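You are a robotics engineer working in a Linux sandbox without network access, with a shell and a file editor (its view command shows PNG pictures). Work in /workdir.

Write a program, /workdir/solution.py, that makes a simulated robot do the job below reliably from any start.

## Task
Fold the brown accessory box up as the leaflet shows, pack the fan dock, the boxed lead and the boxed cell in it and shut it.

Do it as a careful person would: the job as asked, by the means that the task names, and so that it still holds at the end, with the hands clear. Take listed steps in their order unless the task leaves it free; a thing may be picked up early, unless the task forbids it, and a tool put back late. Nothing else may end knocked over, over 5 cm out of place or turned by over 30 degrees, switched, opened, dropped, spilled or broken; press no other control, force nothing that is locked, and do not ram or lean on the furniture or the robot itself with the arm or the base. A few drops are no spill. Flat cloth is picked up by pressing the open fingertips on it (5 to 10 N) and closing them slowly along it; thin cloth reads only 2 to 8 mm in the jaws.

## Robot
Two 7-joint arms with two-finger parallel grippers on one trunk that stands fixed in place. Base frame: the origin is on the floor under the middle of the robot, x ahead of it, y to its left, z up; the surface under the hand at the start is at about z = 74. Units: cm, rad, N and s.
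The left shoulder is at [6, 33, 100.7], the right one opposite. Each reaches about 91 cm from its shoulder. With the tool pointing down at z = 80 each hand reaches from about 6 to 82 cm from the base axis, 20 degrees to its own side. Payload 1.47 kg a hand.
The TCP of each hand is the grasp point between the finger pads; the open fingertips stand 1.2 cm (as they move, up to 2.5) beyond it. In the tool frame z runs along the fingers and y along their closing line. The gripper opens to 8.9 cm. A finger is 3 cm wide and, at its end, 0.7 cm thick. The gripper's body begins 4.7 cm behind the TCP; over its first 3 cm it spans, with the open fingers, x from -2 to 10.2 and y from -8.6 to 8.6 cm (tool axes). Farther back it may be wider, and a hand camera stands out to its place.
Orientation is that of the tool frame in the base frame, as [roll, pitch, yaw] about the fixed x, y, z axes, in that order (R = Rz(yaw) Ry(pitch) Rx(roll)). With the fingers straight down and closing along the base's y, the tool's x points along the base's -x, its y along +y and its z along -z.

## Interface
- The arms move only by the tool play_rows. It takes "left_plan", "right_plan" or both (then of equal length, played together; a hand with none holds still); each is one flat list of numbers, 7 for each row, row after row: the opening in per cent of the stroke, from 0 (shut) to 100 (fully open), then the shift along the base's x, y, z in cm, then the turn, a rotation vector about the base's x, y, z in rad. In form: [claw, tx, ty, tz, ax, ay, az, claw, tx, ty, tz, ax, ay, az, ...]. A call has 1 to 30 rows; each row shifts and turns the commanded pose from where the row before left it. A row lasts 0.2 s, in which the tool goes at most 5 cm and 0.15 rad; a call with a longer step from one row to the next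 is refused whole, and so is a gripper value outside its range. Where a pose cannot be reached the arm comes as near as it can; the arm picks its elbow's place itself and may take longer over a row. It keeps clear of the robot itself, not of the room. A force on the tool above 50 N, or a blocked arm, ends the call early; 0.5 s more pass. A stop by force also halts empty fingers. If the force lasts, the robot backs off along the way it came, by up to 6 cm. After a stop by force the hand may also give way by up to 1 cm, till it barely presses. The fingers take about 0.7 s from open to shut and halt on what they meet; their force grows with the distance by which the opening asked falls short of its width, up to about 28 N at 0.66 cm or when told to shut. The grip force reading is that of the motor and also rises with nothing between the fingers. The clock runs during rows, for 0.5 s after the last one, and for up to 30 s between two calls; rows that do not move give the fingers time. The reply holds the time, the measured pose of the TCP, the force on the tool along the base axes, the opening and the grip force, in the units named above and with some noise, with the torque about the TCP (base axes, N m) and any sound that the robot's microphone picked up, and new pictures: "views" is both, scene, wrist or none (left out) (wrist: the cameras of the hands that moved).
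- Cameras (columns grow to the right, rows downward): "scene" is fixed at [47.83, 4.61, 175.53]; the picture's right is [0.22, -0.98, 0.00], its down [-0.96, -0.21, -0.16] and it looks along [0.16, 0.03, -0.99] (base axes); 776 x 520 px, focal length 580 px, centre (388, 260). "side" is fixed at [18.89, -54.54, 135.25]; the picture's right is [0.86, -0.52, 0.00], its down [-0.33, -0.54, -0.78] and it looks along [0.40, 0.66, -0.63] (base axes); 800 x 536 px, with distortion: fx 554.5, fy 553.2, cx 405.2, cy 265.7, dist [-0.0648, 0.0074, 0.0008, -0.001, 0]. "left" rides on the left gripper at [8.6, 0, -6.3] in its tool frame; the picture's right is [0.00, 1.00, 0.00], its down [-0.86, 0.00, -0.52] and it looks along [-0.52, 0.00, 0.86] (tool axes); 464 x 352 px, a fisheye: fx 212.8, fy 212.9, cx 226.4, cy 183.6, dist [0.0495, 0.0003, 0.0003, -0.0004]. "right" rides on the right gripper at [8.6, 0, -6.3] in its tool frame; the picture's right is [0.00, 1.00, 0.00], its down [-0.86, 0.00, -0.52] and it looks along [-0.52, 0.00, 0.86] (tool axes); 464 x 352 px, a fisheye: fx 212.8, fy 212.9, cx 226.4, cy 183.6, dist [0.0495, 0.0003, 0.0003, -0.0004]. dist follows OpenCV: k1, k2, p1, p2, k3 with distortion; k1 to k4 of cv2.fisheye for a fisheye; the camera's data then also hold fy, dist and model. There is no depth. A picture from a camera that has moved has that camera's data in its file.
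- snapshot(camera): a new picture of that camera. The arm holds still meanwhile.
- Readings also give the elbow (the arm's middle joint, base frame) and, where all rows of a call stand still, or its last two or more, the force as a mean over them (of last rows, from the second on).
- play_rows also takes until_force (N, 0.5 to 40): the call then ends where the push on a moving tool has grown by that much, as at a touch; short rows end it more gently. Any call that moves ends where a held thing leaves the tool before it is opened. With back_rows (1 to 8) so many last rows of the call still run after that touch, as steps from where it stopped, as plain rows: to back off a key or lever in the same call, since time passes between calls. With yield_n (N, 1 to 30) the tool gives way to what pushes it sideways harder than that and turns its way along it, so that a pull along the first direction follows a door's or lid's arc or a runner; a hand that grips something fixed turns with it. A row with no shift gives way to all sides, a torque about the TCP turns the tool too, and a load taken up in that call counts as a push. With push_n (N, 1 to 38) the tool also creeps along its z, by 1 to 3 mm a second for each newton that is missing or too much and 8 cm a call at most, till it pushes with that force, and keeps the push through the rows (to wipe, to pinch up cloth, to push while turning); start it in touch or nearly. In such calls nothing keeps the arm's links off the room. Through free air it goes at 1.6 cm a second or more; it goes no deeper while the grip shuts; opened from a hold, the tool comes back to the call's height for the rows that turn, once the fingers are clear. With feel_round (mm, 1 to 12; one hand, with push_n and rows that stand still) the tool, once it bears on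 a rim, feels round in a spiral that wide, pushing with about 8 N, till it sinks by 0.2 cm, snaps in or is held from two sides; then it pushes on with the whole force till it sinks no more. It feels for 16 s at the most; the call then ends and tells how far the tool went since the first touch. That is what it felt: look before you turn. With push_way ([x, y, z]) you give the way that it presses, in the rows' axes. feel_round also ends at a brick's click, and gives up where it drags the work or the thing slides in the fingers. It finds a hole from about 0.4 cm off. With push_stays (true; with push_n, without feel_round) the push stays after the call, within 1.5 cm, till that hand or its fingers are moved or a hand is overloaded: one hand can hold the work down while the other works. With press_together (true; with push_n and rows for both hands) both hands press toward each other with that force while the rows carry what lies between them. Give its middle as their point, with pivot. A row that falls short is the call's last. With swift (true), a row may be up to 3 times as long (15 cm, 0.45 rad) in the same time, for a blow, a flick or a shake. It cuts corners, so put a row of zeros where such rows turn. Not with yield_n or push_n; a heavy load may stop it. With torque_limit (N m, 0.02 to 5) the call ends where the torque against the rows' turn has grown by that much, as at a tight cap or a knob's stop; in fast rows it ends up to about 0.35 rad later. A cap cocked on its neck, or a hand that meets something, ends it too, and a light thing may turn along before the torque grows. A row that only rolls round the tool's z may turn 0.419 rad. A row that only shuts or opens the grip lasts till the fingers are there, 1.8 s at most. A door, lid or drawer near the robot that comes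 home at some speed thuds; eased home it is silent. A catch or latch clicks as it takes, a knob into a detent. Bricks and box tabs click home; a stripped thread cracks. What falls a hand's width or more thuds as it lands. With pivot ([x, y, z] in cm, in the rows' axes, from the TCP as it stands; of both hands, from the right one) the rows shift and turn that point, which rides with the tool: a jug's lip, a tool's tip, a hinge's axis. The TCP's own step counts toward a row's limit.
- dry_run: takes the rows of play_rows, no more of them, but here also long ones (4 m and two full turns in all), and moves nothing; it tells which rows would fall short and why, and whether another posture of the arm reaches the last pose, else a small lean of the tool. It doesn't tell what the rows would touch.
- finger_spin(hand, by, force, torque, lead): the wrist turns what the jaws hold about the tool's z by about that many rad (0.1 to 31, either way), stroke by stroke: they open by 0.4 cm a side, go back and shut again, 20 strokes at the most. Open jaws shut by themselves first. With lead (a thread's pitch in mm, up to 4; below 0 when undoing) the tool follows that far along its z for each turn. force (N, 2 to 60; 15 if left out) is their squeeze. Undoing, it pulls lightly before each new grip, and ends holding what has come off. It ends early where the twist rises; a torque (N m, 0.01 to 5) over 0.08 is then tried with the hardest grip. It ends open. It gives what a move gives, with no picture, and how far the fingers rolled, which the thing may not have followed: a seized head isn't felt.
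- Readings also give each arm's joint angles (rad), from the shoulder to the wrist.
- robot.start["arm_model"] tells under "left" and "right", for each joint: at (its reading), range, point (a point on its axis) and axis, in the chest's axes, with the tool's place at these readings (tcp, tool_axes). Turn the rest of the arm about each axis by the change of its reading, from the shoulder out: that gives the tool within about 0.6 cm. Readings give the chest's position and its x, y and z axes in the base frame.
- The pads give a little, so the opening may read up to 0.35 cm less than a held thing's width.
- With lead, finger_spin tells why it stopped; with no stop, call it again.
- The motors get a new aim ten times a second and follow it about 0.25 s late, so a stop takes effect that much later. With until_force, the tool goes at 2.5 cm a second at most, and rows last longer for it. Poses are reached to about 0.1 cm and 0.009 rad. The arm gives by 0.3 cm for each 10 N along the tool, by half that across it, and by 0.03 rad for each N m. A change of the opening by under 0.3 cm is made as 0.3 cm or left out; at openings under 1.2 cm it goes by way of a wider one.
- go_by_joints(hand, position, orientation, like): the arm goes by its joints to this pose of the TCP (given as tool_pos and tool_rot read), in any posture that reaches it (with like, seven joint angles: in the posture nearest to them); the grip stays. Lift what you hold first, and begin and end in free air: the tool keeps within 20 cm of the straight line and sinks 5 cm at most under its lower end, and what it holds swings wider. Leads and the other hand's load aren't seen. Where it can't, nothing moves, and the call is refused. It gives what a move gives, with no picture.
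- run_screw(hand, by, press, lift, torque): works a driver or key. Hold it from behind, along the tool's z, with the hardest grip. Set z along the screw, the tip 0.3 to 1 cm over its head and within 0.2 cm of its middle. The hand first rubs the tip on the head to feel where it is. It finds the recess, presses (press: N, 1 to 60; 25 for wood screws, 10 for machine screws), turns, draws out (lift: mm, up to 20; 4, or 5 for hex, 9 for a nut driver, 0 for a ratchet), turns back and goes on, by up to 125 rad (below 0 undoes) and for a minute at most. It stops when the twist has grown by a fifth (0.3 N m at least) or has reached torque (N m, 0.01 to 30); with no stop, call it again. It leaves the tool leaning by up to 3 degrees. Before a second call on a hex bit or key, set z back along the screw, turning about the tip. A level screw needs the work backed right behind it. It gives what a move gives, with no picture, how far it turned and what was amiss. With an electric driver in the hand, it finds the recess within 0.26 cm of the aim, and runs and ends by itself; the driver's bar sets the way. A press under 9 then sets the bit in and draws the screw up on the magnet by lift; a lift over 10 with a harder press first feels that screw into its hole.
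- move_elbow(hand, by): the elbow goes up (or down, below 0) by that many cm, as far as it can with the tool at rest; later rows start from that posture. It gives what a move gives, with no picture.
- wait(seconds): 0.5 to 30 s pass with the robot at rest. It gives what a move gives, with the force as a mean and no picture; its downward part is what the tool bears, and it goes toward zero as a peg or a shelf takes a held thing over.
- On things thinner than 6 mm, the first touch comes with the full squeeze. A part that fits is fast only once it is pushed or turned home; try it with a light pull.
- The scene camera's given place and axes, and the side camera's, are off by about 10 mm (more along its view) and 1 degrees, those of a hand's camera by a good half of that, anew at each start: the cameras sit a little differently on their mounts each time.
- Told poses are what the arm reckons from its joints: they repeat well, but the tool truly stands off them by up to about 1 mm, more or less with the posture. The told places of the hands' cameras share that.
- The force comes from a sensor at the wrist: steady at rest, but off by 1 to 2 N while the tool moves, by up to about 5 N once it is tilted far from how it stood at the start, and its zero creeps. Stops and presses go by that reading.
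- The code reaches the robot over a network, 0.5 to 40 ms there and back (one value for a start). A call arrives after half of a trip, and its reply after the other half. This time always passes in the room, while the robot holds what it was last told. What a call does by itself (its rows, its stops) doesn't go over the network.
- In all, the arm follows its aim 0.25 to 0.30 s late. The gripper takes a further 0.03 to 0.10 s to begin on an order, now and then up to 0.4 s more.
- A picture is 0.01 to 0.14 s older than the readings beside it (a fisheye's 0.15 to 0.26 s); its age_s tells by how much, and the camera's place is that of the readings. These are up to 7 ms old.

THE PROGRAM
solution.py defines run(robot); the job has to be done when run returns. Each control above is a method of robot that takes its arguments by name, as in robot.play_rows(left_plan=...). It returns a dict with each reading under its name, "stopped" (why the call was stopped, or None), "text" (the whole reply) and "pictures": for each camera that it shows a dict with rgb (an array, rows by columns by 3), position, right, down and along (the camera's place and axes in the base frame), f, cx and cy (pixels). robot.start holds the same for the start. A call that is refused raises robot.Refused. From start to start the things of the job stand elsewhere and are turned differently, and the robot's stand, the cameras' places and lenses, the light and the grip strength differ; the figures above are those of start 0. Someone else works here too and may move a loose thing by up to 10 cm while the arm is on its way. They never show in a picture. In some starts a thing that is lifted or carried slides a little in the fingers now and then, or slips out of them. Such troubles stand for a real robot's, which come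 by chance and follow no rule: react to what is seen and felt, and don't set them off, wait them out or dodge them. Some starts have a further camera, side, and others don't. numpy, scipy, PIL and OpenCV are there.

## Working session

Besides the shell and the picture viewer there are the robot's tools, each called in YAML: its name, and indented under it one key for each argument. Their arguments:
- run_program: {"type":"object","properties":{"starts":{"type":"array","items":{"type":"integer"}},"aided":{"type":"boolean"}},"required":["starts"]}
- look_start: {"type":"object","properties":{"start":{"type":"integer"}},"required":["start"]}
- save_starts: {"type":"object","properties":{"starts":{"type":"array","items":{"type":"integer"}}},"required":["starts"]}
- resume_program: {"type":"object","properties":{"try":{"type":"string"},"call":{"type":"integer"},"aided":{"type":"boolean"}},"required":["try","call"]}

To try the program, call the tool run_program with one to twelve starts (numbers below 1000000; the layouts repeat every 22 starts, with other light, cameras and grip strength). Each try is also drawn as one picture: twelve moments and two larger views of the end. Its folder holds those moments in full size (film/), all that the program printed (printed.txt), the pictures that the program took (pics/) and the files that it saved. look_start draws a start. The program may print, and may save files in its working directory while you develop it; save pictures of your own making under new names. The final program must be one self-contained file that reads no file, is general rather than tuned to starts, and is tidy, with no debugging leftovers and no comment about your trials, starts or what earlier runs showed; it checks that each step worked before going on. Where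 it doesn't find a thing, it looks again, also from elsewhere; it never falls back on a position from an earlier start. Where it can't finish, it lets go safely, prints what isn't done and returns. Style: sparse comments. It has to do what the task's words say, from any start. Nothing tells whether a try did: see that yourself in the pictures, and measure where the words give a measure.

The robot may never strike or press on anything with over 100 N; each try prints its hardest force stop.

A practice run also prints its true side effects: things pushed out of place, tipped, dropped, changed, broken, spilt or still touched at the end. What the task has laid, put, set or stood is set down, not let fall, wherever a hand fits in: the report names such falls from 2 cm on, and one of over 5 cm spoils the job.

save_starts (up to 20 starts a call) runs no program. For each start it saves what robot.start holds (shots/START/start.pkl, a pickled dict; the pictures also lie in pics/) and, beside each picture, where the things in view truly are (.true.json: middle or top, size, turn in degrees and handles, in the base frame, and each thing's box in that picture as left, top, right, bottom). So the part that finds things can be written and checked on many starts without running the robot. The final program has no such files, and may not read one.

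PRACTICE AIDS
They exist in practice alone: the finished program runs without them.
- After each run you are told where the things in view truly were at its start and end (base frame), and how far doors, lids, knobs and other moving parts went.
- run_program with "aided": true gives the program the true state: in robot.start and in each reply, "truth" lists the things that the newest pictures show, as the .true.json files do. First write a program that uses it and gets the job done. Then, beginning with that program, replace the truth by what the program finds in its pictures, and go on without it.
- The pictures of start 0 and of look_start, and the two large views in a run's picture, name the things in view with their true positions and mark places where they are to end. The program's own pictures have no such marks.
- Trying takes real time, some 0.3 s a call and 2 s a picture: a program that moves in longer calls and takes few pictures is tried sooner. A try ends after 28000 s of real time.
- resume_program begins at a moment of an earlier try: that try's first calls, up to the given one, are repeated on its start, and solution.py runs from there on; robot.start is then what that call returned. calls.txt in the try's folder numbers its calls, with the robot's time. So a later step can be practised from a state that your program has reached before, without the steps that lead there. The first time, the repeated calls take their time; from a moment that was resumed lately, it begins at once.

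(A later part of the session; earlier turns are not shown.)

```bash
cd /workdir; wc -l dev/*.py; cat dev/mk.py
```

```text
   158 dev/aid.py
    70 dev/aid_old.py
   142 dev/base.py
   222 dev/core.py
    14 dev/e1.py
    22 dev/e2.py
    30 dev/e3.py
    36 dev/e4.py
    38 dev/e5.py
    42 dev/e6.py
    22 dev/e7.py
  1467 dev/final_069.py
   433 dev/fold.py
   351 dev/fold_063.py
   199 dev/fold_old.py
   116 dev/items.py
    74 dev/job.py
   100 dev/lib0.py
    22 dev/m1.py
    10 dev/m2.py
     4 dev/m3.py
    14 dev/mk.py
    16 dev/mont.py
    13 dev/moves.py
    40 dev/off.py
    26 dev/ortho.py
   270 dev/pack.py
   208 dev/see.py
    86 dev/shape.py
    10 dev/sum.py
  4255 total
"""mk.py final | mk.py dev [extra.py] | mk.py resume FOLDER CALL FIRST [LAST] [extra.py]"""
import sys,re,ast,pickle
parts='core shape see items base fold pack job'.split()
s=''.join(open('/workdir/dev/%s.py'%p).read() for p in parts)
a=sys.argv[1:]
if a[0]=='final':
    s=''.join(l for l in s.splitlines(True) if not re.match(r'\s*(log|note)\(',l) and not l.rstrip().endswith('# dev'))
else:
    s+=open('/workdir/dev/aid.py').read()
    if a[0]=='resume':
        s+='STATE=%r\nFIRST=%s\n'%(pickle.load(open('/workdir/runs/%s/state_%04d.pkl'%(a[1],int(a[2])),'rb')),a[3])
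        if len(a)>4 and a[4].isdigit(): s+='LAST_STEP=%s\n'%a[4]
    if a[-1].endswith('.py'): s+=open(a[-1]).read()
ast.parse(s); open('/workdir/solution.py','w').write(s); print(len(s.splitlines()),'lines')
```

```bash
cd /workdir; cat dev/pack.py; cat dev/job.py
```

```text
LOW, HIGH = 2.8, 6.0
Carry = namedtuple("Carry", "hand width lean stops")


def rectangle(frame, x0, x1, y0, y1):
    return np.array([frame.at(x0, y0), frame.at(x1, y0), frame.at(x1, y1), frame.at(x0, y1)])


def raised(place, height):
    return place.moved(Z * height)


def between(a, b):
    way, spin = b.origin - a.origin, b.turn_from(a)
    return [a.moved(k * way, k * spin) for k in np.linspace(0, 1, 2 + int(np.linalg.norm(way) / 8 + abs(spin) / 15))]


def grasp(place, lean, width):
    """The jaws round an item at this place, with the camera toward the place's y."""
    return Pose(place.at(0, 0, 0.4 + 1.5 * sin(lean)), attitude(place.y, lean, -place.y), width)


class Packer(Folder):
    def crowding(self, item, place, width):
        """How far the open fingers would reach into the other items."""
        fingers = [place.at(s * (width / 2 + 1.7), t)[:2] for s in (-1, 1) for t in (-1.5, 0, 1.5)]
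        others = [other.corners()[:4, :2].astype(np.float32) for other in self.items if other is not item and other.place]
        return max([0] + [cv2.pointPolygonTest(outline, tuple(p), True) + 0.5 for outline in others for p in fingers])

    def plan(self, item, routes, leans=(0,), lengthwise=False):
        """The best hand, grip and route for an item that are within reach throughout, or None."""
        options = []
        for quarter in range(4):
            start, width = item.place.moved(0, 90 * quarter), item.size[1 - quarter % 2]
            if width > item.size[1] and not (lengthwise and width < 7.8):
                continue
            for stops in routes(start):
                stops = [start, *stops]
                way = [place for a, b in zip(stops, stops[1:]) for place in between(a, b)]
                cost = 0.5 * len(way) + 20 * self.crowding(item, start, width) + 3 * (width - item.size[1])
                cost += sum(3 * (self.top.room_at(place.origin) < 1) + 5 * self.top.stands_at(place.at(0, 10)) for place in way)
                for lean, (hand, y) in product(leans, zip(HANDS, (33, -33))):
                    effort = 0.2 * lean + 0.05 * abs(start.origin[1] - y) - 4 * self.hovers(hand, grasp(raised(start, 11), lean, width))
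                    options.append((cost + effort, Carry(hand, width, lean, stops), [raised(start, 12), *way]))
        for _, carry, way in sorted(options, key=lambda option: option[0]):
            if self.arms.reaches(carry.hand, *[grasp(place, carry.lean, carry.width) for place in way]):
                return carry

    def ways_in(self, box, item, start):
        """Routes to the item's berth: low over the table, round the lid, then over a wall."""
        x, y, _ = box.local(start.origin)
        for s, skew in ((s, skew) for s in (NEAR, FAR) for skew in ((0, 25, -25) if y < -9 else (0,))):
            heading = box.heading - 90 * s * box.side
            if abs(x) < SIDE_X and abs(y) < FRONT_Y:
                stops = [(x, y, HIGH, start.heading)]
            elif y >= -9:
                k = min(1, 1 / max(abs(x) / 15.5, y / 14))
                stops = [(x, y, LOW, start.heading), (k * x, k * y, LOW, heading), (k * x, k * y, HIGH, heading)]
            else:
                stops = [(x, y, LOW, start.heading), (x, min(y, -38), LOW, start.heading)]
                stops += [(15.5 * s, along, z, heading + skew) for along, z in ((-38, LOW), (-16, LOW), (-11, HIGH))]
            stops += [(*item.berth, HIGH, heading), (*item.berth, CARD, heading)]
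            yield [Frame(box.at(*stop[:3]), stop[3], 1) for stop in stops]

    def look_for(self, item, views, near=None):
        """Looks for an item on the table and in the box, everywhere or only near a point."""
        areas = [(False, np.arange(self.top.edge, 100, 0.4), np.arange(-75, 70, 0.4))]
        if near is not None:
            areas = [(False, *[np.arange(c - 13, c + 13, 0.3) for c in near[:2]])]
        if near is None or (abs(self.box.local(near)[:2]) < 10).all():
            areas.insert(near is None, (True, *[np.arange(c - 8, c + 8, 0.25) for c in self.box.origin[:2]]))
        for item.on_card, xs, ys in areas:
            if item.find(views, xs, ys, self.table + CARD * item.on_card):
                return True
        return False

    def hunt(self, item):
        """Looks for an item all over the table, from above and then from other places."""
        for hand in HANDS:
            self.park(hand)
        if self.look_for(item, self.views(*self.mounts)):
            return
        for hand, y in (("left", 8), ("left", 42), ("right", -15), ("right", -48)):
            self.travel(hand, Pose(vec(self.top.edge + 14, y, self.table + 26), attitude(X, 20, -X)), 22)
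            found = self.look_for(item, self.views(hand))
            self.park(hand)
            if found:
                return
        raise Failed("the %s is not to be seen" % item.name)

    def hovers(self, hand, pose):
        aim = self.arms.aim[hand]
        return np.linalg.norm(aim.tip - pose.tip) < 4 and np.trace(aim.R.T @ pose.R) > 2.8

    def hover(self, hand, pose):
        """Comes to a pose from the robot's side, clear of what stands at the back of the table."""
        self.make_way(hand, pose)
        if not self.hovers(hand, pose):
            self.travel(hand, pose.shifted(-X * max(0, pose.tip[0] - self.top.edge - 25)), 20)
            self.arms.move(hand, pose.shifted(Z * (self.arms.aim[hand].tip[2] - pose.tip[2])))
        self.arms.move(hand, pose)

    def holds(self, carry):
        """Whether the jaws are on the item, and on none of the box's walls with it."""
        return -0.8 < self.arms.width(carry.hand) - carry.width < CARD / 2

    def pick(self, item, planner):
        """Finds the item from above and takes it; returns how to carry it, or None."""
        arms = self.arms
        carry = planner()
        if not carry:
            return None
        seen = item.place
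        self.hover(carry.hand, grasp(raised(carry.stops[0], 11), carry.lean, min(STROKE, carry.width + 2)))
        if not self.look_for(item, self.views(carry.hand), seen.origin):
            self.hunt(item)
            return None
        hand, carry = carry.hand, planner()
        log("   seen", item.name, item.score, item.place.origin - TRUE[item.name]["centre"], carry and (carry.hand, carry.width, carry.lean))
        if not carry or carry.hand != hand or not self.hovers(hand, grasp(raised(carry.stops[0], 11), carry.lean, carry.width)):
            return None
        start, gap = carry.stops[0], 1.0 if item.on_card or self.crowding(item, carry.stops[0], carry.width) else 2.0
        jaws = min(STROKE, carry.width + gap)
        arms.move(hand, grasp(raised(start, 6), carry.lean, jaws))
        if arms.move(hand, grasp(start, carry.lean, jaws), until_force=8):
            arms.move(hand, *[grasp(start, carry.lean, carry.width - 1.2)] * 3)
            log("   grip", arms.width(hand), arms.force(hand))
            if self.holds(carry):
                return carry
        self.let_go(hand, jaws)

    def let_go(self, hand, width):
        self.arms.grip(hand, min(STROKE, width))
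        self.rise(hand, 12)

    def bring(self, carry, stops):
        """Carries what the hand holds through these places; False if it is lost or meets something."""
        poses = [grasp(stop, carry.lean, carry.width - 1.2) for stop in stops]
        arrived = self.arms.move(carry.hand, *poses, step=2.0, swing=0.1, carrying=True)
        log("   brought", self.arms.width(carry.hand), "" if arrived and self.holds(carry) else "LOST %s" % self.arms.reply["stopped"])
        return arrived and self.holds(carry)

    def set_down(self, carry):
        """Lowers what the hand holds until it stands; False if that is on top of something."""
        arms, hand = self.arms, carry.hand
        low = self.table + 0.4 + 1.5 * sin(carry.lean)
        if arms.shift(hand, Z * (low + 1.1 - arms.aim[hand].tip[2]), until_force=6, carrying=True):
            arms.shift(hand, -1.45 * Z, step=0.15, until_force=4, carrying=True)
        log("   down %.2f" % (arms.pose(hand).tip[2] - low), arms.force(hand), arms.width(hand))
        return arms.pose(hand).tip[2] < low + 1.6

    def deliver(self, item, carry, into_box=False):
        """Carries an item along its route, sets it down and looks where it is; False if it was lost on the way."""
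        hand = carry.hand
        try:
            if self.bring(carry, carry.stops[1:-1]) and into_box:
                self.line_up(item, carry)
        finally:
            if self.holds(carry) and not self.set_down(carry):
                passed = np.argmin([np.linalg.norm(stop.origin - self.arms.pose(hand).tip) for stop in carry.stops[:-1]])
                self.arms.shift(hand, Z * (self.table + HIGH + 0.4 - self.arms.aim[hand].tip[2]), carrying=True)
                self.bring(carry, carry.stops[max(1, passed):0:-1])
                self.set_down(carry)
            kept = self.holds(carry)
            self.let_go(hand, carry.width + 0.8)
        if not self.look_for(item, self.views(hand), self.arms.pose(hand).tip):
            self.hunt(item)
        log("   put", item.score, self.box.local(item.place.origin), self.box.local(vec(*TRUE[item.name]["centre"])), TRUE[item.name].get("tilt"))
        return kept

    def put_aside(self, item, busy):
        """Moves an item to a bare spot outside the busy part of the table, from which it can be packed."""
        top, radius = self.top, np.hypot(*item.size[:2]) / 2
        others = [other.corners()[:4] for other in self.items if other is not item and not other.packed]
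        free = (top.room > radius) & ~top.cover(busy, radius + 1) & ~top.cover(others, radius + 2.3)
        spots = grid(top.xs, top.ys, self.table)[::2, ::2][free[::2, ::2]]
        spots = spots[np.hypot(spots[:, 0] - 6, abs(spots[:, 1]) - 33) < 68]
        spots = spots[np.argsort(0.2 * np.linalg.norm(spots - item.place.origin, axis=1) - np.minimum(top.room_at(spots), 10))]
        lift = LOW if max(self.angles.values(), default=0) < 10 else HIGH

        choice = []
        while len(spots) and len(choice) < 6:
            choice.append(spots[0])
            spots = spots[np.linalg.norm(spots - spots[0], axis=1) > 10]

        def planner():
            for spot in [*choice, self.box.at(0, 0, CARD)]:
                def routes(start):
                    goals = [Frame(spot, start.heading + spin, 1) for spin in (0, 45, -45)]
                    return [[raised(start, lift), raised(goal, lift), goal] for goal in goals]

                if carry := self.plan(item, routes, (0, 15, 25, 35), lengthwise=True):
                    return carry
            raise Failed("the %s cannot be set aside" % item.name)

        if carry := self.pick(item, planner):
            self.deliver(item, carry)

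    def busy(self, work):
        """Where the blank and the fingers will go while it is brought to the work place and folded there."""
        box = self.box
        outlines = [rectangle(work, -18.5, 18.5, -27, 15), rectangle(work, -5, 5, -43, 30), rectangle(work, -10.5, 10.5, -34, 20),
                    rectangle(box, -18.5, 0, -2, 6)]
        for k in np.linspace(0, 1, 12):
            place = box.moved(k * (work.origin - box.origin), k * work.turn_from(box))
            outlines += [rectangle(place, -15.5, 15.5, -14.5, 14.5), rectangle(place, -10.3, 10.3, -33.4, 19.7), rectangle(place, -14, 14, -28.5, 0)]
        return outlines

    def work_place(self):
        """Square to the table, and wholly on it if that leaves the far side in reach and clear of the leaflet."""
        top, side = self.top, self.box.side
        x = max(48, top.edge + 17) if top.edge < 38.5 else np.clip(top.edge + 11, 51, 55.5)
        while x > max(43, top.edge + 11) and any(top.stands_at(vec(x + 22.5, side * y)) for y in range(-20, 21, 4)):
            x -= 0.5
        return Frame((x, 6 * side, self.table), 90 * side, side)

    def make_room(self, items):
        """Sets aside those of the items that are in the way or out of easy reach."""
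        for _ in range(12):
            busy = self.busy(self.work)
            awkward = [item for item in items if (self.top.cover(busy, 0) & self.top.cover([item.corners()[:4]], 0)).any()
                       or not self.plan(item, lambda start: self.ways_in(self.work, item, start))]
            if not awkward:
                return
            self.put_aside(awkward[0], busy)
        raise Failed("the table could not be cleared for folding")

    def choose_berth(self, item):
        """Shifts the item's berth as little as is needed for it and the fingers to clear what is packed."""
        half = np.divide(item.size[:2], 2) + (0.5, 1.3)
        spots = np.array(list(product(np.arange(-6, 6, 0.1), repeat=2)))
        spots = spots[(abs(spots) + half < (8.5, 7.0)).all(1)]
        cost = np.linalg.norm(spots - item.berth, axis=1)
        for corners in self.stowed:
            cost += 50 * np.minimum(spots + half - corners.min(0), corners.max(0) - spots + half).min(1).clip(0)
        item.berth = spots[cost.argmin()]

    def line_up(self, item, carry):
        """Lowers the item between the walls, looks at the box once more and corrects the aim."""
        arms, hand, goal = self.arms, carry.hand, carry.stops[-1]
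        arms.shift(hand, (LOW - HIGH) * Z, until_force=6, carrying=True)
        self.locate()
        better = Frame(self.box.at(*item.berth), self.box.heading + round(goal.turn_from(self.box) / 90) * 90, 1)
        if self.holds(carry):
            near = np.linalg.norm(better.origin - goal.origin) < 1.2 and arms.aim[hand].tip[2] < self.table + LOW + 1
            self.bring(carry, [raised(better, LOW)] if near else [carry.stops[-2], raised(better, HIGH)])

    def pack(self, item):
        def planner():
            return self.plan(item, lambda start: self.ways_in(self.box, item, start))

        self.choose_berth(item)
        for attempt in range(8):
            if not planner():
                self.put_aside(item, self.busy(self.box))
                continue
            self.make_way(planner().hand, grasp(self.box, 0, 0))
            carry = self.pick(item, planner)
            placed = carry and self.deliver(item, carry, into_box=True)
            self.locate()
            corners = self.box.local(item.corners())[:4, :2]
            in_berth = (abs(corners) < (8.6, 6.8)).all() and np.linalg.norm(corners.mean(0) - item.berth) < 1.2
            if placed and in_berth or attempt > 3 and (abs(corners) < (SIDE_X, FRONT_Y)).all():
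                log("   berth", item.berth)
                item.packed = True
                self.stowed.append(corners)
                return
        raise Failed("the %s does not lie in the box" % item.name)


class Job(Packer):
    def prepare(self):
        self.survey()
        self.work = self.work_place()
        log("work", self.work.origin, self.top.edge)

    def clear_table(self):
        for item in self.items:
            if not item.place:
                self.hunt(item)
        self.make_room(self.items)

    def check_bench(self):
        """Notices things that have been moved meanwhile and gets them out of the way, or back to the work place."""
        before = self.box
        views = self.locate()
        shoved = np.linalg.norm(self.box.origin - before.origin) > 2 or abs(self.box.turn_from(before)) > 6
        moved = []
        for item in self.items:
            place = item.place
            if not item.packed and item.match(views, place)[0] < 0.4 and self.look_for(item, views, place.origin):
                moved += [item] * bool(np.linalg.norm(item.place.origin - place.origin) > 1.5)
        self.make_room([item for item in self.items if not item.packed] if shoved else moved)
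        if self.angles.get("near side", 0) > 45 and self.angles.get("back wall", 0) < 15:
            if np.linalg.norm(self.box.origin - self.work.origin) > 2 or abs(self.box.turn_from(self.work)) > 5:
                self.slide(self.work)

    def withdraw(self):
        """Lets go of whatever is held and takes both hands out of the way."""
        for hand in (h for h in HANDS if h not in self.holding):
            if self.arms.width(hand) > self.arms.aim[hand].width + 0.15:
                self.arms.grip(hand, min(STROKE, self.arms.width(hand) + 2))
            self.arms.shift(hand, -4 * self.arms.aim[hand].R[:, 2], step=1.0)
            self.rise(hand, 22)
        for hand in HANDS:
            self.park(hand)

    def steps(self):
        return [
            ("find the blank", self.prepare),
            ("make room", self.clear_table),
            ("raise the near side", lambda: self.raise_side(NEAR)),
            ("raise the far side", lambda: self.raise_side(FAR)),
            ("fold the back ears in", self.fold_back_ears),
            ("fold the front ears in", self.fold_front_ears),
            ("roll the front wall over and lock it", self.roll_front),
            ("crease the lid's wings and flap", self.crease_lid),
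            ("raise the back wall and the lid", self.raise_lid),
            *[("pack the " + item.name, lambda item=item: self.pack(item)) for item in self.items],
            ("shut the box", self.shut),
        ]


def run(robot):
    job = Job(robot)
    steps = job.steps()
    for done, (what, step) in enumerate(steps):
        log("==", what)
        for _ in range(4):
            try:
                if done >= 2:
                    job.check_bench()
                step()
                break
            except (Failed, robot.Refused) as trouble:
                print("Could not %s: %s" % (what, trouble))
                with suppress(Failed, robot.Refused):
                    job.withdraw()
        else:
            print("Not done: " + "; ".join(what for what, _ in steps[done:]))
            return
    print("The box is folded, packed and shut.")
```

```bash
cd /workdir; cat dev/core.py dev/items.py dev/base.py
```

```text
import re
from collections import namedtuple
from contextlib import suppress
from itertools import product

import cv2
import numpy as np
from scipy.spatial.transform import Rotation

HANDS = ("left", "right")
STROKE = 8.87
FINGER = 0.7
X, Y, Z = np.eye(3)


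class Failed(Exception):
    pass


def vec(*v):
    return np.array(v, float)


def unit(v):
    return v / np.linalg.norm(v)


def turn(axis, degrees):
    return Rotation.from_rotvec(np.radians(degrees) * np.asarray(axis, float)).as_matrix()


def rotvec(R):
    return Rotation.from_matrix(R).as_rotvec()


def sin(degrees):
    return np.sin(np.radians(degrees))


def cos(degrees):
    return np.cos(np.radians(degrees))


def tip_reach(width):
    """How far the fingertips stand beyond the TCP at this opening."""
    return np.sqrt(5.5 ** 2 - (width / 2 - 0.89) ** 2) - 2.99


def attitude(camera, lean=0.0, toward=X):
    """Fingers down, the wrist leaning `toward`, the hand camera on the side `camera`."""
    R = np.column_stack([camera, np.cross(-Z, camera), -Z])
    return turn(unit(np.cross(Z, toward)), lean) @ R


class Pose:
    """A hand's pose, given by the point midway between its fingertips."""

    def __init__(self, tip, R, width=0.0):
        self.tip, self.R, self.width = np.array(tip, float), R, width

    @property
    def tcp(self):
        return self.tip - self.R[:, 2] * tip_reach(self.width)

    def shifted(self, by):
        return Pose(self.tip + by, self.R, self.width)

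    def opened(self, width):
        return Pose(self.tip, self.R, width)


class Chain:
    """Kinematics of one arm."""

    def __init__(self, model, chest):
        self.at, self.range = np.array(model["at"]), np.array(model["range"])
        self.points = np.array(model["point"]) + chest
        self.axes = np.array([unit(np.array(a)) for a in model["axis"]])
        self.tcp = np.array(model["tcp"]) + chest
        self.R = Rotation.from_matrix(np.array(model["tool_axes"]).T).as_matrix()

    def forward(self, q):
        R, t, points, axes = np.eye(3), np.zeros(3), [], []
        steps = Rotation.from_rotvec(self.axes * (q - self.at)[:, None]).as_matrix()
        for point, axis, step in zip(self.points, self.axes, steps):
            points.append(R @ point + t)
            axes.append(R @ axis)
            t, R = t + R @ (point - step @ point), R @ step
        return R @ self.tcp + t, R @ self.R, np.array(points), np.array(axes)

    def solve(self, pose):
        """Joint angles with the elbow up and out, or None if out of reach."""
        q, free = vec(0.4, 0.3, 0.15, 1.6, 0, 1.2, 0), [0, 1, 3, 4, 5, 6]
        for _ in range(80):
            p, R, points, axes = self.forward(q)
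            miss = np.r_[pose.tcp - p, 30 * rotvec(pose.R @ R.T)]
            if np.linalg.norm(miss) < 0.05:
                q[6] = (q[6] + np.pi) % (2 * np.pi) - np.pi
                return q
            J = np.vstack([np.cross(axes, p - points).T, 30 * axes.T])[:, free]
            step = np.linalg.solve(J.T @ J + np.eye(6), J.T @ miss)
            q[free] += step * min(1, 0.5 / np.abs(step).max())
        return None


class Arms:
    """Plays poses on the robot and keeps track of what was commanded."""

    def __init__(self, robot):
        self.robot, self.reply, self.clicks = robot, robot.start, 0
        chest = np.array(robot.start["chest position"])
        self.chain = {h: Chain(robot.start["arm_model"][h], chest) for h in HANDS}
        self.aim = {}
        for h in HANDS:
            self.aim[h] = self.pose(h, self.width(h) if self.width(h) > 0.2 else 0.0)

    def take(self, reply):
        self.reply = reply
        self.clicks += sum(line.count("click") for line in reply["text"].split("\n") if line.startswith("heard"))

    def width(self, hand):
        return min(STROKE, max(0.0, self.reply[hand + "_grip_width"]))

    def force(self, hand):
        return np.array(self.reply[hand + "_contact_force"])

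    def joints(self, hand):
        return np.array(self.reply[hand + "_joint angles"])

    def pose(self, hand, width=None):
        """The measured pose."""
        width = self.aim[hand].width if width is None else width
        R = Rotation.from_euler("xyz", self.reply[hand + "_tool_rot"]).as_matrix()
        return Pose(self.reply[hand + "_tool_pos"] + R[:, 2] * tip_reach(width), R, width)

    def links(self, hand):
        """Centres and radii of balls that cover the arm."""
        _, _, joints, _ = self.chain[hand].forward(self.joints(hand))
        pose = self.pose(hand)
        x, _, z = pose.R.T
        line = [*joints[[0, 2, 3, 4, 6]], pose.tcp - 9 * z]
        centres = np.vstack([np.linspace(a, b, 6) for a, b in zip(line, line[1:])] + [pose.tcp - 7 * z + 8 * x, pose.tcp - 4 * z, pose.tcp])
        return centres, np.r_[np.repeat([8, 8, 7, 6.5, 5.5], 6), 3.5, 4.5, 2.5]

    def rows(self, hand, poses, step, swing):
        last, out = self.aim[hand], []
        for pose in poses:
            spin = rotvec(pose.R @ last.R.T)
            way = max(np.linalg.norm(pose.tip - last.tip), np.linalg.norm(pose.tcp - last.tcp))
            n = max(1, int(np.ceil(max(way / step, np.linalg.norm(spin) / swing) - 1e-6)))
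            for k in np.arange(1, n + 1) / n:
                R = Rotation.from_rotvec(spin * k).as_matrix() @ last.R
                out.append(Pose(last.tip + k * (pose.tip - last.tip), R, last.width + k * (pose.width - last.width)))
            last = pose
        return out

    def play(self, paths, step=3.5, swing=0.14, carrying=False, **options):
        """Runs each hand through its poses; False if the robot stopped on the way."""
        rows = {h: self.rows(h, path, step, swing) for h, path in paths.items()}
        first, count = 0, max(len(r) for r in rows.values())
        while first < count:
            plans = {h + "_plan": [] for h in rows}
            for h, r in rows.items():
                for i in range(first, min(count, first + 30)):
                    pose, last = r[min(i, len(r) - 1)], self.aim[h]
                    row = [min(100, 100 * pose.width / STROKE), *(pose.tcp - last.tcp), *rotvec(pose.R @ last.R.T)]
                    plans[h + "_plan"] += [float(v) for v in row]
                    self.aim[h] = pose
            self.take(self.robot.play_rows(**plans, **options))
            stopped = self.reply["stopped"]
            if stopped or "push_n" in options:
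                for h in rows:
                    self.aim[h] = self.pose(h)
            if not stopped:
                first += 30
                continue
            released = re.search(r"row (\d+).*left the tool", stopped)
            if carrying or not released:
                return False
            done = min(first + int(released[1]), count - 1)
            rest = {h: r[min(done, len(r) - 1):] for h, r in rows.items()}
            return self.play(rest, step, swing, **options)
        return True

    def move(self, hand, *poses, **options):
        return self.play({hand: poses}, **options)

    def shift(self, hand, by, **options):
        return self.move(hand, self.aim[hand].shifted(by), **options)

    def grip(self, hand, width):
        aim = self.aim[hand]
        pose = Pose(aim.tcp + aim.R[:, 2] * tip_reach(width), aim.R, width)
        self.move(hand, pose, pose)

    def wait(self, seconds):
        self.take(self.robot.wait(seconds=seconds))

    def reaches(self, hand, *poses):
        for pose in poses:
            q = self.chain[hand].solve(pose)
            if q is None or abs(q[6]) > 2.9:
                return False
        return True

    def swing_to(self, hand, pose):
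        """Goes to a pose in free air, ending in the preferred posture."""
        q = self.chain[hand].solve(pose)
        if q is None:
            raise Failed("a place is out of the %s hand's reach" % hand)
        if abs(pose.width - self.aim[hand].width) > 0.05:
            self.grip(hand, pose.width)
        try:
            self.take(self.robot.go_by_joints(
                hand=hand, position=pose.tcp.tolist(),
                orientation=Rotation.from_matrix(pose.R).as_euler("xyz").tolist(), like=q.tolist()))
            self.aim[hand] = self.pose(hand)
        except self.robot.Refused:
            self.move(hand, pose, until_force=25)
        now = self.pose(hand)
        if np.linalg.norm(now.tip - pose.tip) > 1.5 or np.linalg.norm(rotvec(now.R @ pose.R.T)) > 0.1:
            raise Failed("the %s hand did not get to its place" % hand)


class Item:
    """One of the things to pack. Its place has the origin under its middle and y along its length."""

    def __init__(self, name, colour, size, berth):
        self.name, self.colour, self.size, self.berth = name, colour, size, berth
        self.place, self.packed, self.on_card = None, False, False

    def corners(self, place=None):
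        length, width, height = self.size
        return np.array([(place or self.place).at(x * width / 2, y * length / 2, z) for z in (0, height) for x, y in ((1, 1), (1, -1), (-1, -1), (-1, 1))])

    def colours(self, view, window=np.s_[:]):
        body = np.maximum(view.paint[self.colour][window], 1 - view.card[window] if self.on_card else view.paint["white"][window])
        return cv2.morphologyEx(body, cv2.MORPH_CLOSE, np.ones((5, 5), np.uint8))

    def search(self, views, xs, ys, floor):
        """The place in this area where a plan of the views looks most like the item's top."""
        cell, half = xs[1] - xs[0], int(6.5 / (xs[1] - xs[0]))
        top = grid(xs, ys, floor + self.size[2])
        body, own = (np.pad(plan_view(views, top, image)[0], half).astype(np.float32) for image in (self.colours, lambda view: view.paint[self.colour]))
        best = (-np.inf, None)
        for heading in range(0, 180, 10):
            shape = np.zeros((2 * half + 1,) * 2, np.float32)
            cv2.fillPoly(shape, [np.rint((self.corners(Frame(np.zeros(3), heading, 1))[:4, 1::-1] / cell + half) * 8).astype(np.int32)], 1, shift=3)
            ring = cv2.dilate(shape, np.ones((7, 7), np.uint8)) - shape
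            score = cv2.matchTemplate(body, shape / shape.sum() - ring / ring.sum(), cv2.TM_CCORR)
            score *= 1 + ramp(cv2.matchTemplate(own, shape / shape.sum(), cv2.TM_CCORR), 0.02, 0.1)
            _, top_score, _, (j, i) = cv2.minMaxLoc(score)
            if top_score > best[0]:
                best = top_score, Frame((xs[i], ys[j], floor), heading, 1)
        return best[1]

    def match(self, views, place):
        """How much more of the item's colours there is within its outline than just outside, and the share of its own colour."""
        sums = np.zeros(5)
        for view in views:
            uv = view.project(self.corners(place))
            (left, top), (right, bottom) = np.clip([uv.min(0) - 12, uv.max(0) + 12], 0, view.known.shape[::-1]).astype(int)
            if right > left and bottom > top:
                window = np.s_[top:bottom, left:right]
                shape = np.zeros((bottom - top, right - left), np.uint8)
                hull = cv2.convexHull(np.rint(np.clip(uv - (left, top), -2000, 2000) * 8).astype(np.int32))
                cv2.fillConvexPoly(shape, hull, 1, shift=3)
                rim = 2 * min(12, 1 + int(np.sqrt(shape.sum()) / 8)) + 1
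                ring = cv2.dilate(shape, np.ones((rim, rim), np.uint8)) - shape
                inside, outside = shape * view.known[window], ring * view.known[window]
                own, body = view.paint[self.colour][window], self.colours(view, window)
                sums += (body * inside).sum(), inside.sum(), (body * outside).sum(), outside.sum(), (own * inside).sum()
        return sums[0] / (sums[1] + 30) - sums[2] / (sums[3] + 1), sums[4] / (sums[1] + 1)

    def settle(self, views, place):
        """Fits the rim of the item's top, which is brighter than what lies round it; also returns how distinct it is."""
        length, width, height = self.size
        views = [view for view in views if view.sample(view.known, view.project(self.corners(place)[4:])).sum() > 1.5] or views
        offsets, best = np.arange(-1.2, 1.21, 0.05), (-np.inf, None)
        for spin in np.arange(-12, 12.1, 1.5):
            trial, steps = place.moved(0 * Z, spin), []
            for across, size, along in ((trial.x, width, trial.y * length), (trial.y, length, trial.x * width)):
                lines = trial.at(0, 0, height) + offsets[:, None, None] * across + np.linspace(-0.35, 0.35, 11)[:, None] * along
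                points = lines + np.multiply.outer([[size / 2 - 0.15, 0.15 - size / 2], [size / 2 + 0.15, -0.15 - size / 2]], across)[:, :, None, None]
                lights = [view.sample(view.light, view.project(points)) for view in views]
                steps.append(np.mean([np.tanh(2 * (inner - outer)).mean((0, 2)) for inner, outer in lights], 0))
            x, y = steps
            if x.max() + y.max() > 2 * best[0]:
                best = (x.max() + y.max()) / 2, trial.moved(offsets[x.argmax()] * trial.x + offsets[y.argmax()] * trial.y)
        return best

    def find(self, views, xs, ys, floor):
        """Looks for the item in this area; True if it is there. Glare may wash out its colour, but not its rim."""
        distinct, place = self.settle(views, self.search(views, xs, ys, floor))
        filled, coloured = self.match(views, place)
        self.score = vec(distinct, filled, coloured)  # dev
        found = filled > 0.4 and distinct > (0.2 if coloured > (0.2 if self.colour == "blue" else 0.04) else 0.65)
        if found:
            self.place = place
        return found


class Table:
    """Where the table's front edge is and how much bare top there is round each point."""

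    def __init__(self, views, box, items):
        self.xs, self.ys = np.arange(15, 100, 0.5), np.arange(-75, 75, 0.5)
        colour, count = plan_view(views, grid(self.xs, self.ys, box.origin[2]), lambda view: view.rgb)
        blank = self.cover([rim[0] for rim in folded(box, {})], 0.8)
        usual = np.median(colour[(self.cover([rim[0] for rim in folded(box, {})], 6) > blank) & (count > 0)], 0)
        strange = abs(np.log((colour + 1e-3) / usual)).max(2)
        known = blank | self.cover([item.corners()[:4] for item in items if item.place], 2.5)
        ahead = (abs(self.ys) < 35) & ~blank & (count > 0)
        change = np.ma.median(np.ma.array(strange[:-2] - strange[2:], mask=~(ahead[:-2] & ahead[2:])), 1).filled(0)
        rows = np.ma.median(np.ma.array(strange, mask=~ahead), 1).filled(1)[2:]
        self.edge = self.xs[1 + np.argmax((change * (rows < 0.25))[self.xs[2:] < box.origin[0]])]
        top = cv2.medianBlur((((strange < 0.2) | known) & (self.xs[:, None] > self.edge)).astype(np.uint8), 5)
        self.room = cv2.distanceTransform(np.pad(top, 1), cv2.DIST_L2, 5)[1:-1, 1:-1] * 0.5

    def room_at(self, points):
        i, j = np.clip(np.rint((points[..., :2] - (self.xs[0], self.ys[0])) * 2).astype(int), 0, np.subtract(self.room.shape, 1)).T
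        return self.room[i, j]

    def stands_at(self, point):
        """Whether something other than bare table lies well behind the table's edge at this point."""
        return point[0] > self.edge + 20 and self.room_at(point) == 0

    def cover(self, outlines, margin):
        """The cells within the margin of any of these outlines."""
        clear = np.ones((len(self.xs), len(self.ys)), np.uint8)
        for outline in outlines:
            cv2.fillPoly(clear, [np.rint((outline[:, 1::-1] - (self.ys[0], self.xs[0])) * 2).astype(np.int32)], 0)
        return cv2.distanceTransform(clear, cv2.DIST_L2, 5) * 0.5 <= margin


def packing_list():
    return [Item("fan dock", "blue", (5.4, 5.4, 2.0), (4.8, 0.0)), Item("boxed lead", "orange", (9.0, 4.4, 1.9), (-3.2, 2.3)),
            Item("boxed cell", "green", (7.4, 2.6, 2.1), (-3.3, -2.9))]


class Bench:
    """Knows where things are, gets the hands to them and pins the box."""

    def __init__(self, robot):
        self.arms = Arms(robot)
        self.table = 74.0
        self.mounts, self.greys = {camera: np.zeros(6) for camera in robot.start["pictures"]}, {}
        self.items, self.stowed, self.top, self.work = packing_list(), [], None, None
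        self.box, self.angles, self.holding = None, {}, {}

    @property
    def front(self):
        return HANDS[self.box.side < 0]

    @property
    def back(self):
        return HANDS[self.box.side > 0]

    def outward(self, hand):
        return self.box.y if hand == self.front else -self.box.y

    def rise(self, hand, height=14.0):
        self.holding.pop(hand, None)
        aim = self.arms.aim[hand]
        if aim.tip[2] < self.table + height - 0.5:
            self.arms.shift(hand, Z * (self.table + height - aim.tip[2]))

    def travel(self, hand, pose, height=14.0):
        """Goes over everything to a point straight above the pose."""
        self.rise(hand, height)
        self.arms.swing_to(hand, pose.shifted(Z * max(0, self.table + height - pose.tip[2])))

    def park(self, hand):
        side = Y if hand == "left" else -Y
        self.travel(hand, Pose(vec(42, 0, self.table + 22) + 36 * side, attitude(side)), 22)

    def make_way(self, hand, pose):
        other = HANDS[hand == "left"]
        if np.linalg.norm((self.arms.aim[other].tip - pose.tip)[:2]) < 24:
            self.park(other)

    def press(self, hand, pose, force):
        """Comes down on the box and keeps pressing it onto the table, without dragging at it."""
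        arms, push = self.arms, dict(step=0.4, push_n=force, push_stays=True, push_way=[0, 0, -1])
        self.make_way(hand, pose)
        self.travel(hand, pose)
        if arms.move(hand, pose.shifted(0.6 * Z), until_force=12):
            arms.move(hand, pose.shifted(-1.2 * Z), step=0.25, until_force=0.3 * force)
            arms.move(hand, *[arms.aim[hand]] * 7, **push)
            log("   pressed", arms.force(hand), arms.joints(hand)[3], end="")
            if not arms.move(hand, *[arms.aim[hand].shifted(arms.force(hand) * vec(1, 1, 0) / 20)] * 5, **push):
                arms.move(hand, *[arms.aim[hand]] * 7, **push)
            log("   hold", arms.force(hand), self.box.local(arms.pose(hand).tip))
            if arms.force(hand)[2] > 0.6 * force:
                return True
        self.rise(hand)
        return False

    def hold(self, hand, x, y, z=CARD, force=35.0, lean=20):
        """Makes sure that the hand pins the box at this place of it."""
        for _ in range(4):
            if self.holding.get(hand) == (x, y) and self.arms.force(hand)[2] > 0.5 * force:
                if np.linalg.norm((self.box.local(self.arms.pose(hand).tip) - (x, y, 0))[:2]) < (0.5 if z > 1 else 1.5):
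                    return
            for a in (lean, 30, 36):
                pose = Pose(self.box.at(x, y, z + 1.5 * sin(a) * (z < 1) + 0.3), attitude(self.outward(hand), a, self.outward(hand)))
                if self.arms.reaches(hand, pose, pose.shifted(14 * Z)):
                    break
            if self.press(hand, pose, force):
                self.holding[hand] = (x, y)
            self.locate()
        raise Failed("the box could not be held down")

    def view(self, camera):
        picture = self.arms.robot.snapshot(camera=camera)["pictures"][camera]
        return View(camera, picture, {h: self.arms.links(h) for h in HANDS}, self.mounts[camera], self.greys.get(camera))

    def views(self, *cameras):
        self.arms.wait(0.5)
        return [self.view(camera) for camera in cameras]

    def locate(self, *names):
        """Measures the box's place and its angles; the named panels may stand at any angle."""
        views = self.views(*HANDS, "scene")
        box, angles, share = track_box(views, self.box, self.angles, names)
        if share < 0.7:
            again = track_box(views, find_box(views, self.table, self.angles, self.box.side), self.angles, names)
            box, angles, share = max((box, angles, share), again, key=lambda fit: fit[2])
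        log("   located %.2f" % share, end="")
        if share < 0.5:
            raise Failed("the box is not to be made out")
        self.box, self.angles = box, angles
        return views

    def approach(self, hand, pose, *names, height=14.0):
        """Hovers over a pose that goes with the box, and looks from there."""
        for _ in range(3):
            self.travel(hand, pose(), height)
            self.locate(*names)
            if np.linalg.norm((self.arms.aim[hand].tip - pose().tip)[:2]) < 2:
                return
        raise Failed("the box does not stay where it is")

    def feel_table(self, hand, box):
        pose = Pose(box.at(0, -3, CARD), attitude(Y if hand == "left" else -Y))
        self.travel(hand, pose)
        if not self.arms.move(hand, pose.shifted(4 * Z), until_force=15) or not self.arms.move(hand, pose.shifted(Z), until_force=5) \
                or self.arms.move(hand, pose.shifted(-2 * Z), step=0.12, until_force=4):
            raise Failed("the table is not where it seems to be")
        self.table = self.arms.pose(hand).tip[2] - CARD + 0.03 * self.arms.force(hand)[2]
        log("table", self.table, self.arms.force(hand))

    def survey(self):
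        """Looks at the flat blank from several sides, which also tells how each camera sits on its mount."""
        for hand in sorted(HANDS, key=lambda h: -abs(self.arms.aim[h].tip[1])):
            self.park(hand)
        self.mounts = {camera: np.zeros(6) for camera in self.mounts}
        views = self.views(*self.mounts)
        box = find_box(views, self.table, {})
        middle = box.at(0, -7)
        for hand, side in zip(HANDS, (Y, -Y)):
            for tip, R in ((middle - 5 * X + 5 * side + 20 * Z, attitude(X, 25, -X)), (middle - 4 * X + 16 * Z, attitude(unit(side / 3 - X)))):
                if self.arms.reaches(hand, Pose(tip, R)):
                    self.travel(hand, Pose(tip, R))
                    views += self.views(hand)
            if hand == HANDS[int(middle[1] < 0)]:
                self.feel_table(hand, box)
            self.park(hand)
        views += self.views("scene")
        self.greys = table_greys(views, box)
        for view in views:
            view.balance(self.greys.get(view.camera, view.guess_grey()))
        box = box.moved(Z * (self.table - box.origin[2]))
        self.box, _, counts = fit_box(views, box, {}, {}, (14, 10, 8, 5, 3, 2, 2), calibrate=True)
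        log("survey", counts[:, 0] / (counts[:, 1] + 1), self.box.origin, self.box.heading)
        if counts.sum() < 500 or (counts[:, 0] < 0.7 * counts[:, 1] - 15).any():
            raise Failed("the pictures of the blank do not agree")
        for item in self.items:
            item.find(views, np.arange(20, 100, 0.4), np.arange(-75, 70, 0.4), self.table)
        self.top = Table(views, self.box, self.items)
```

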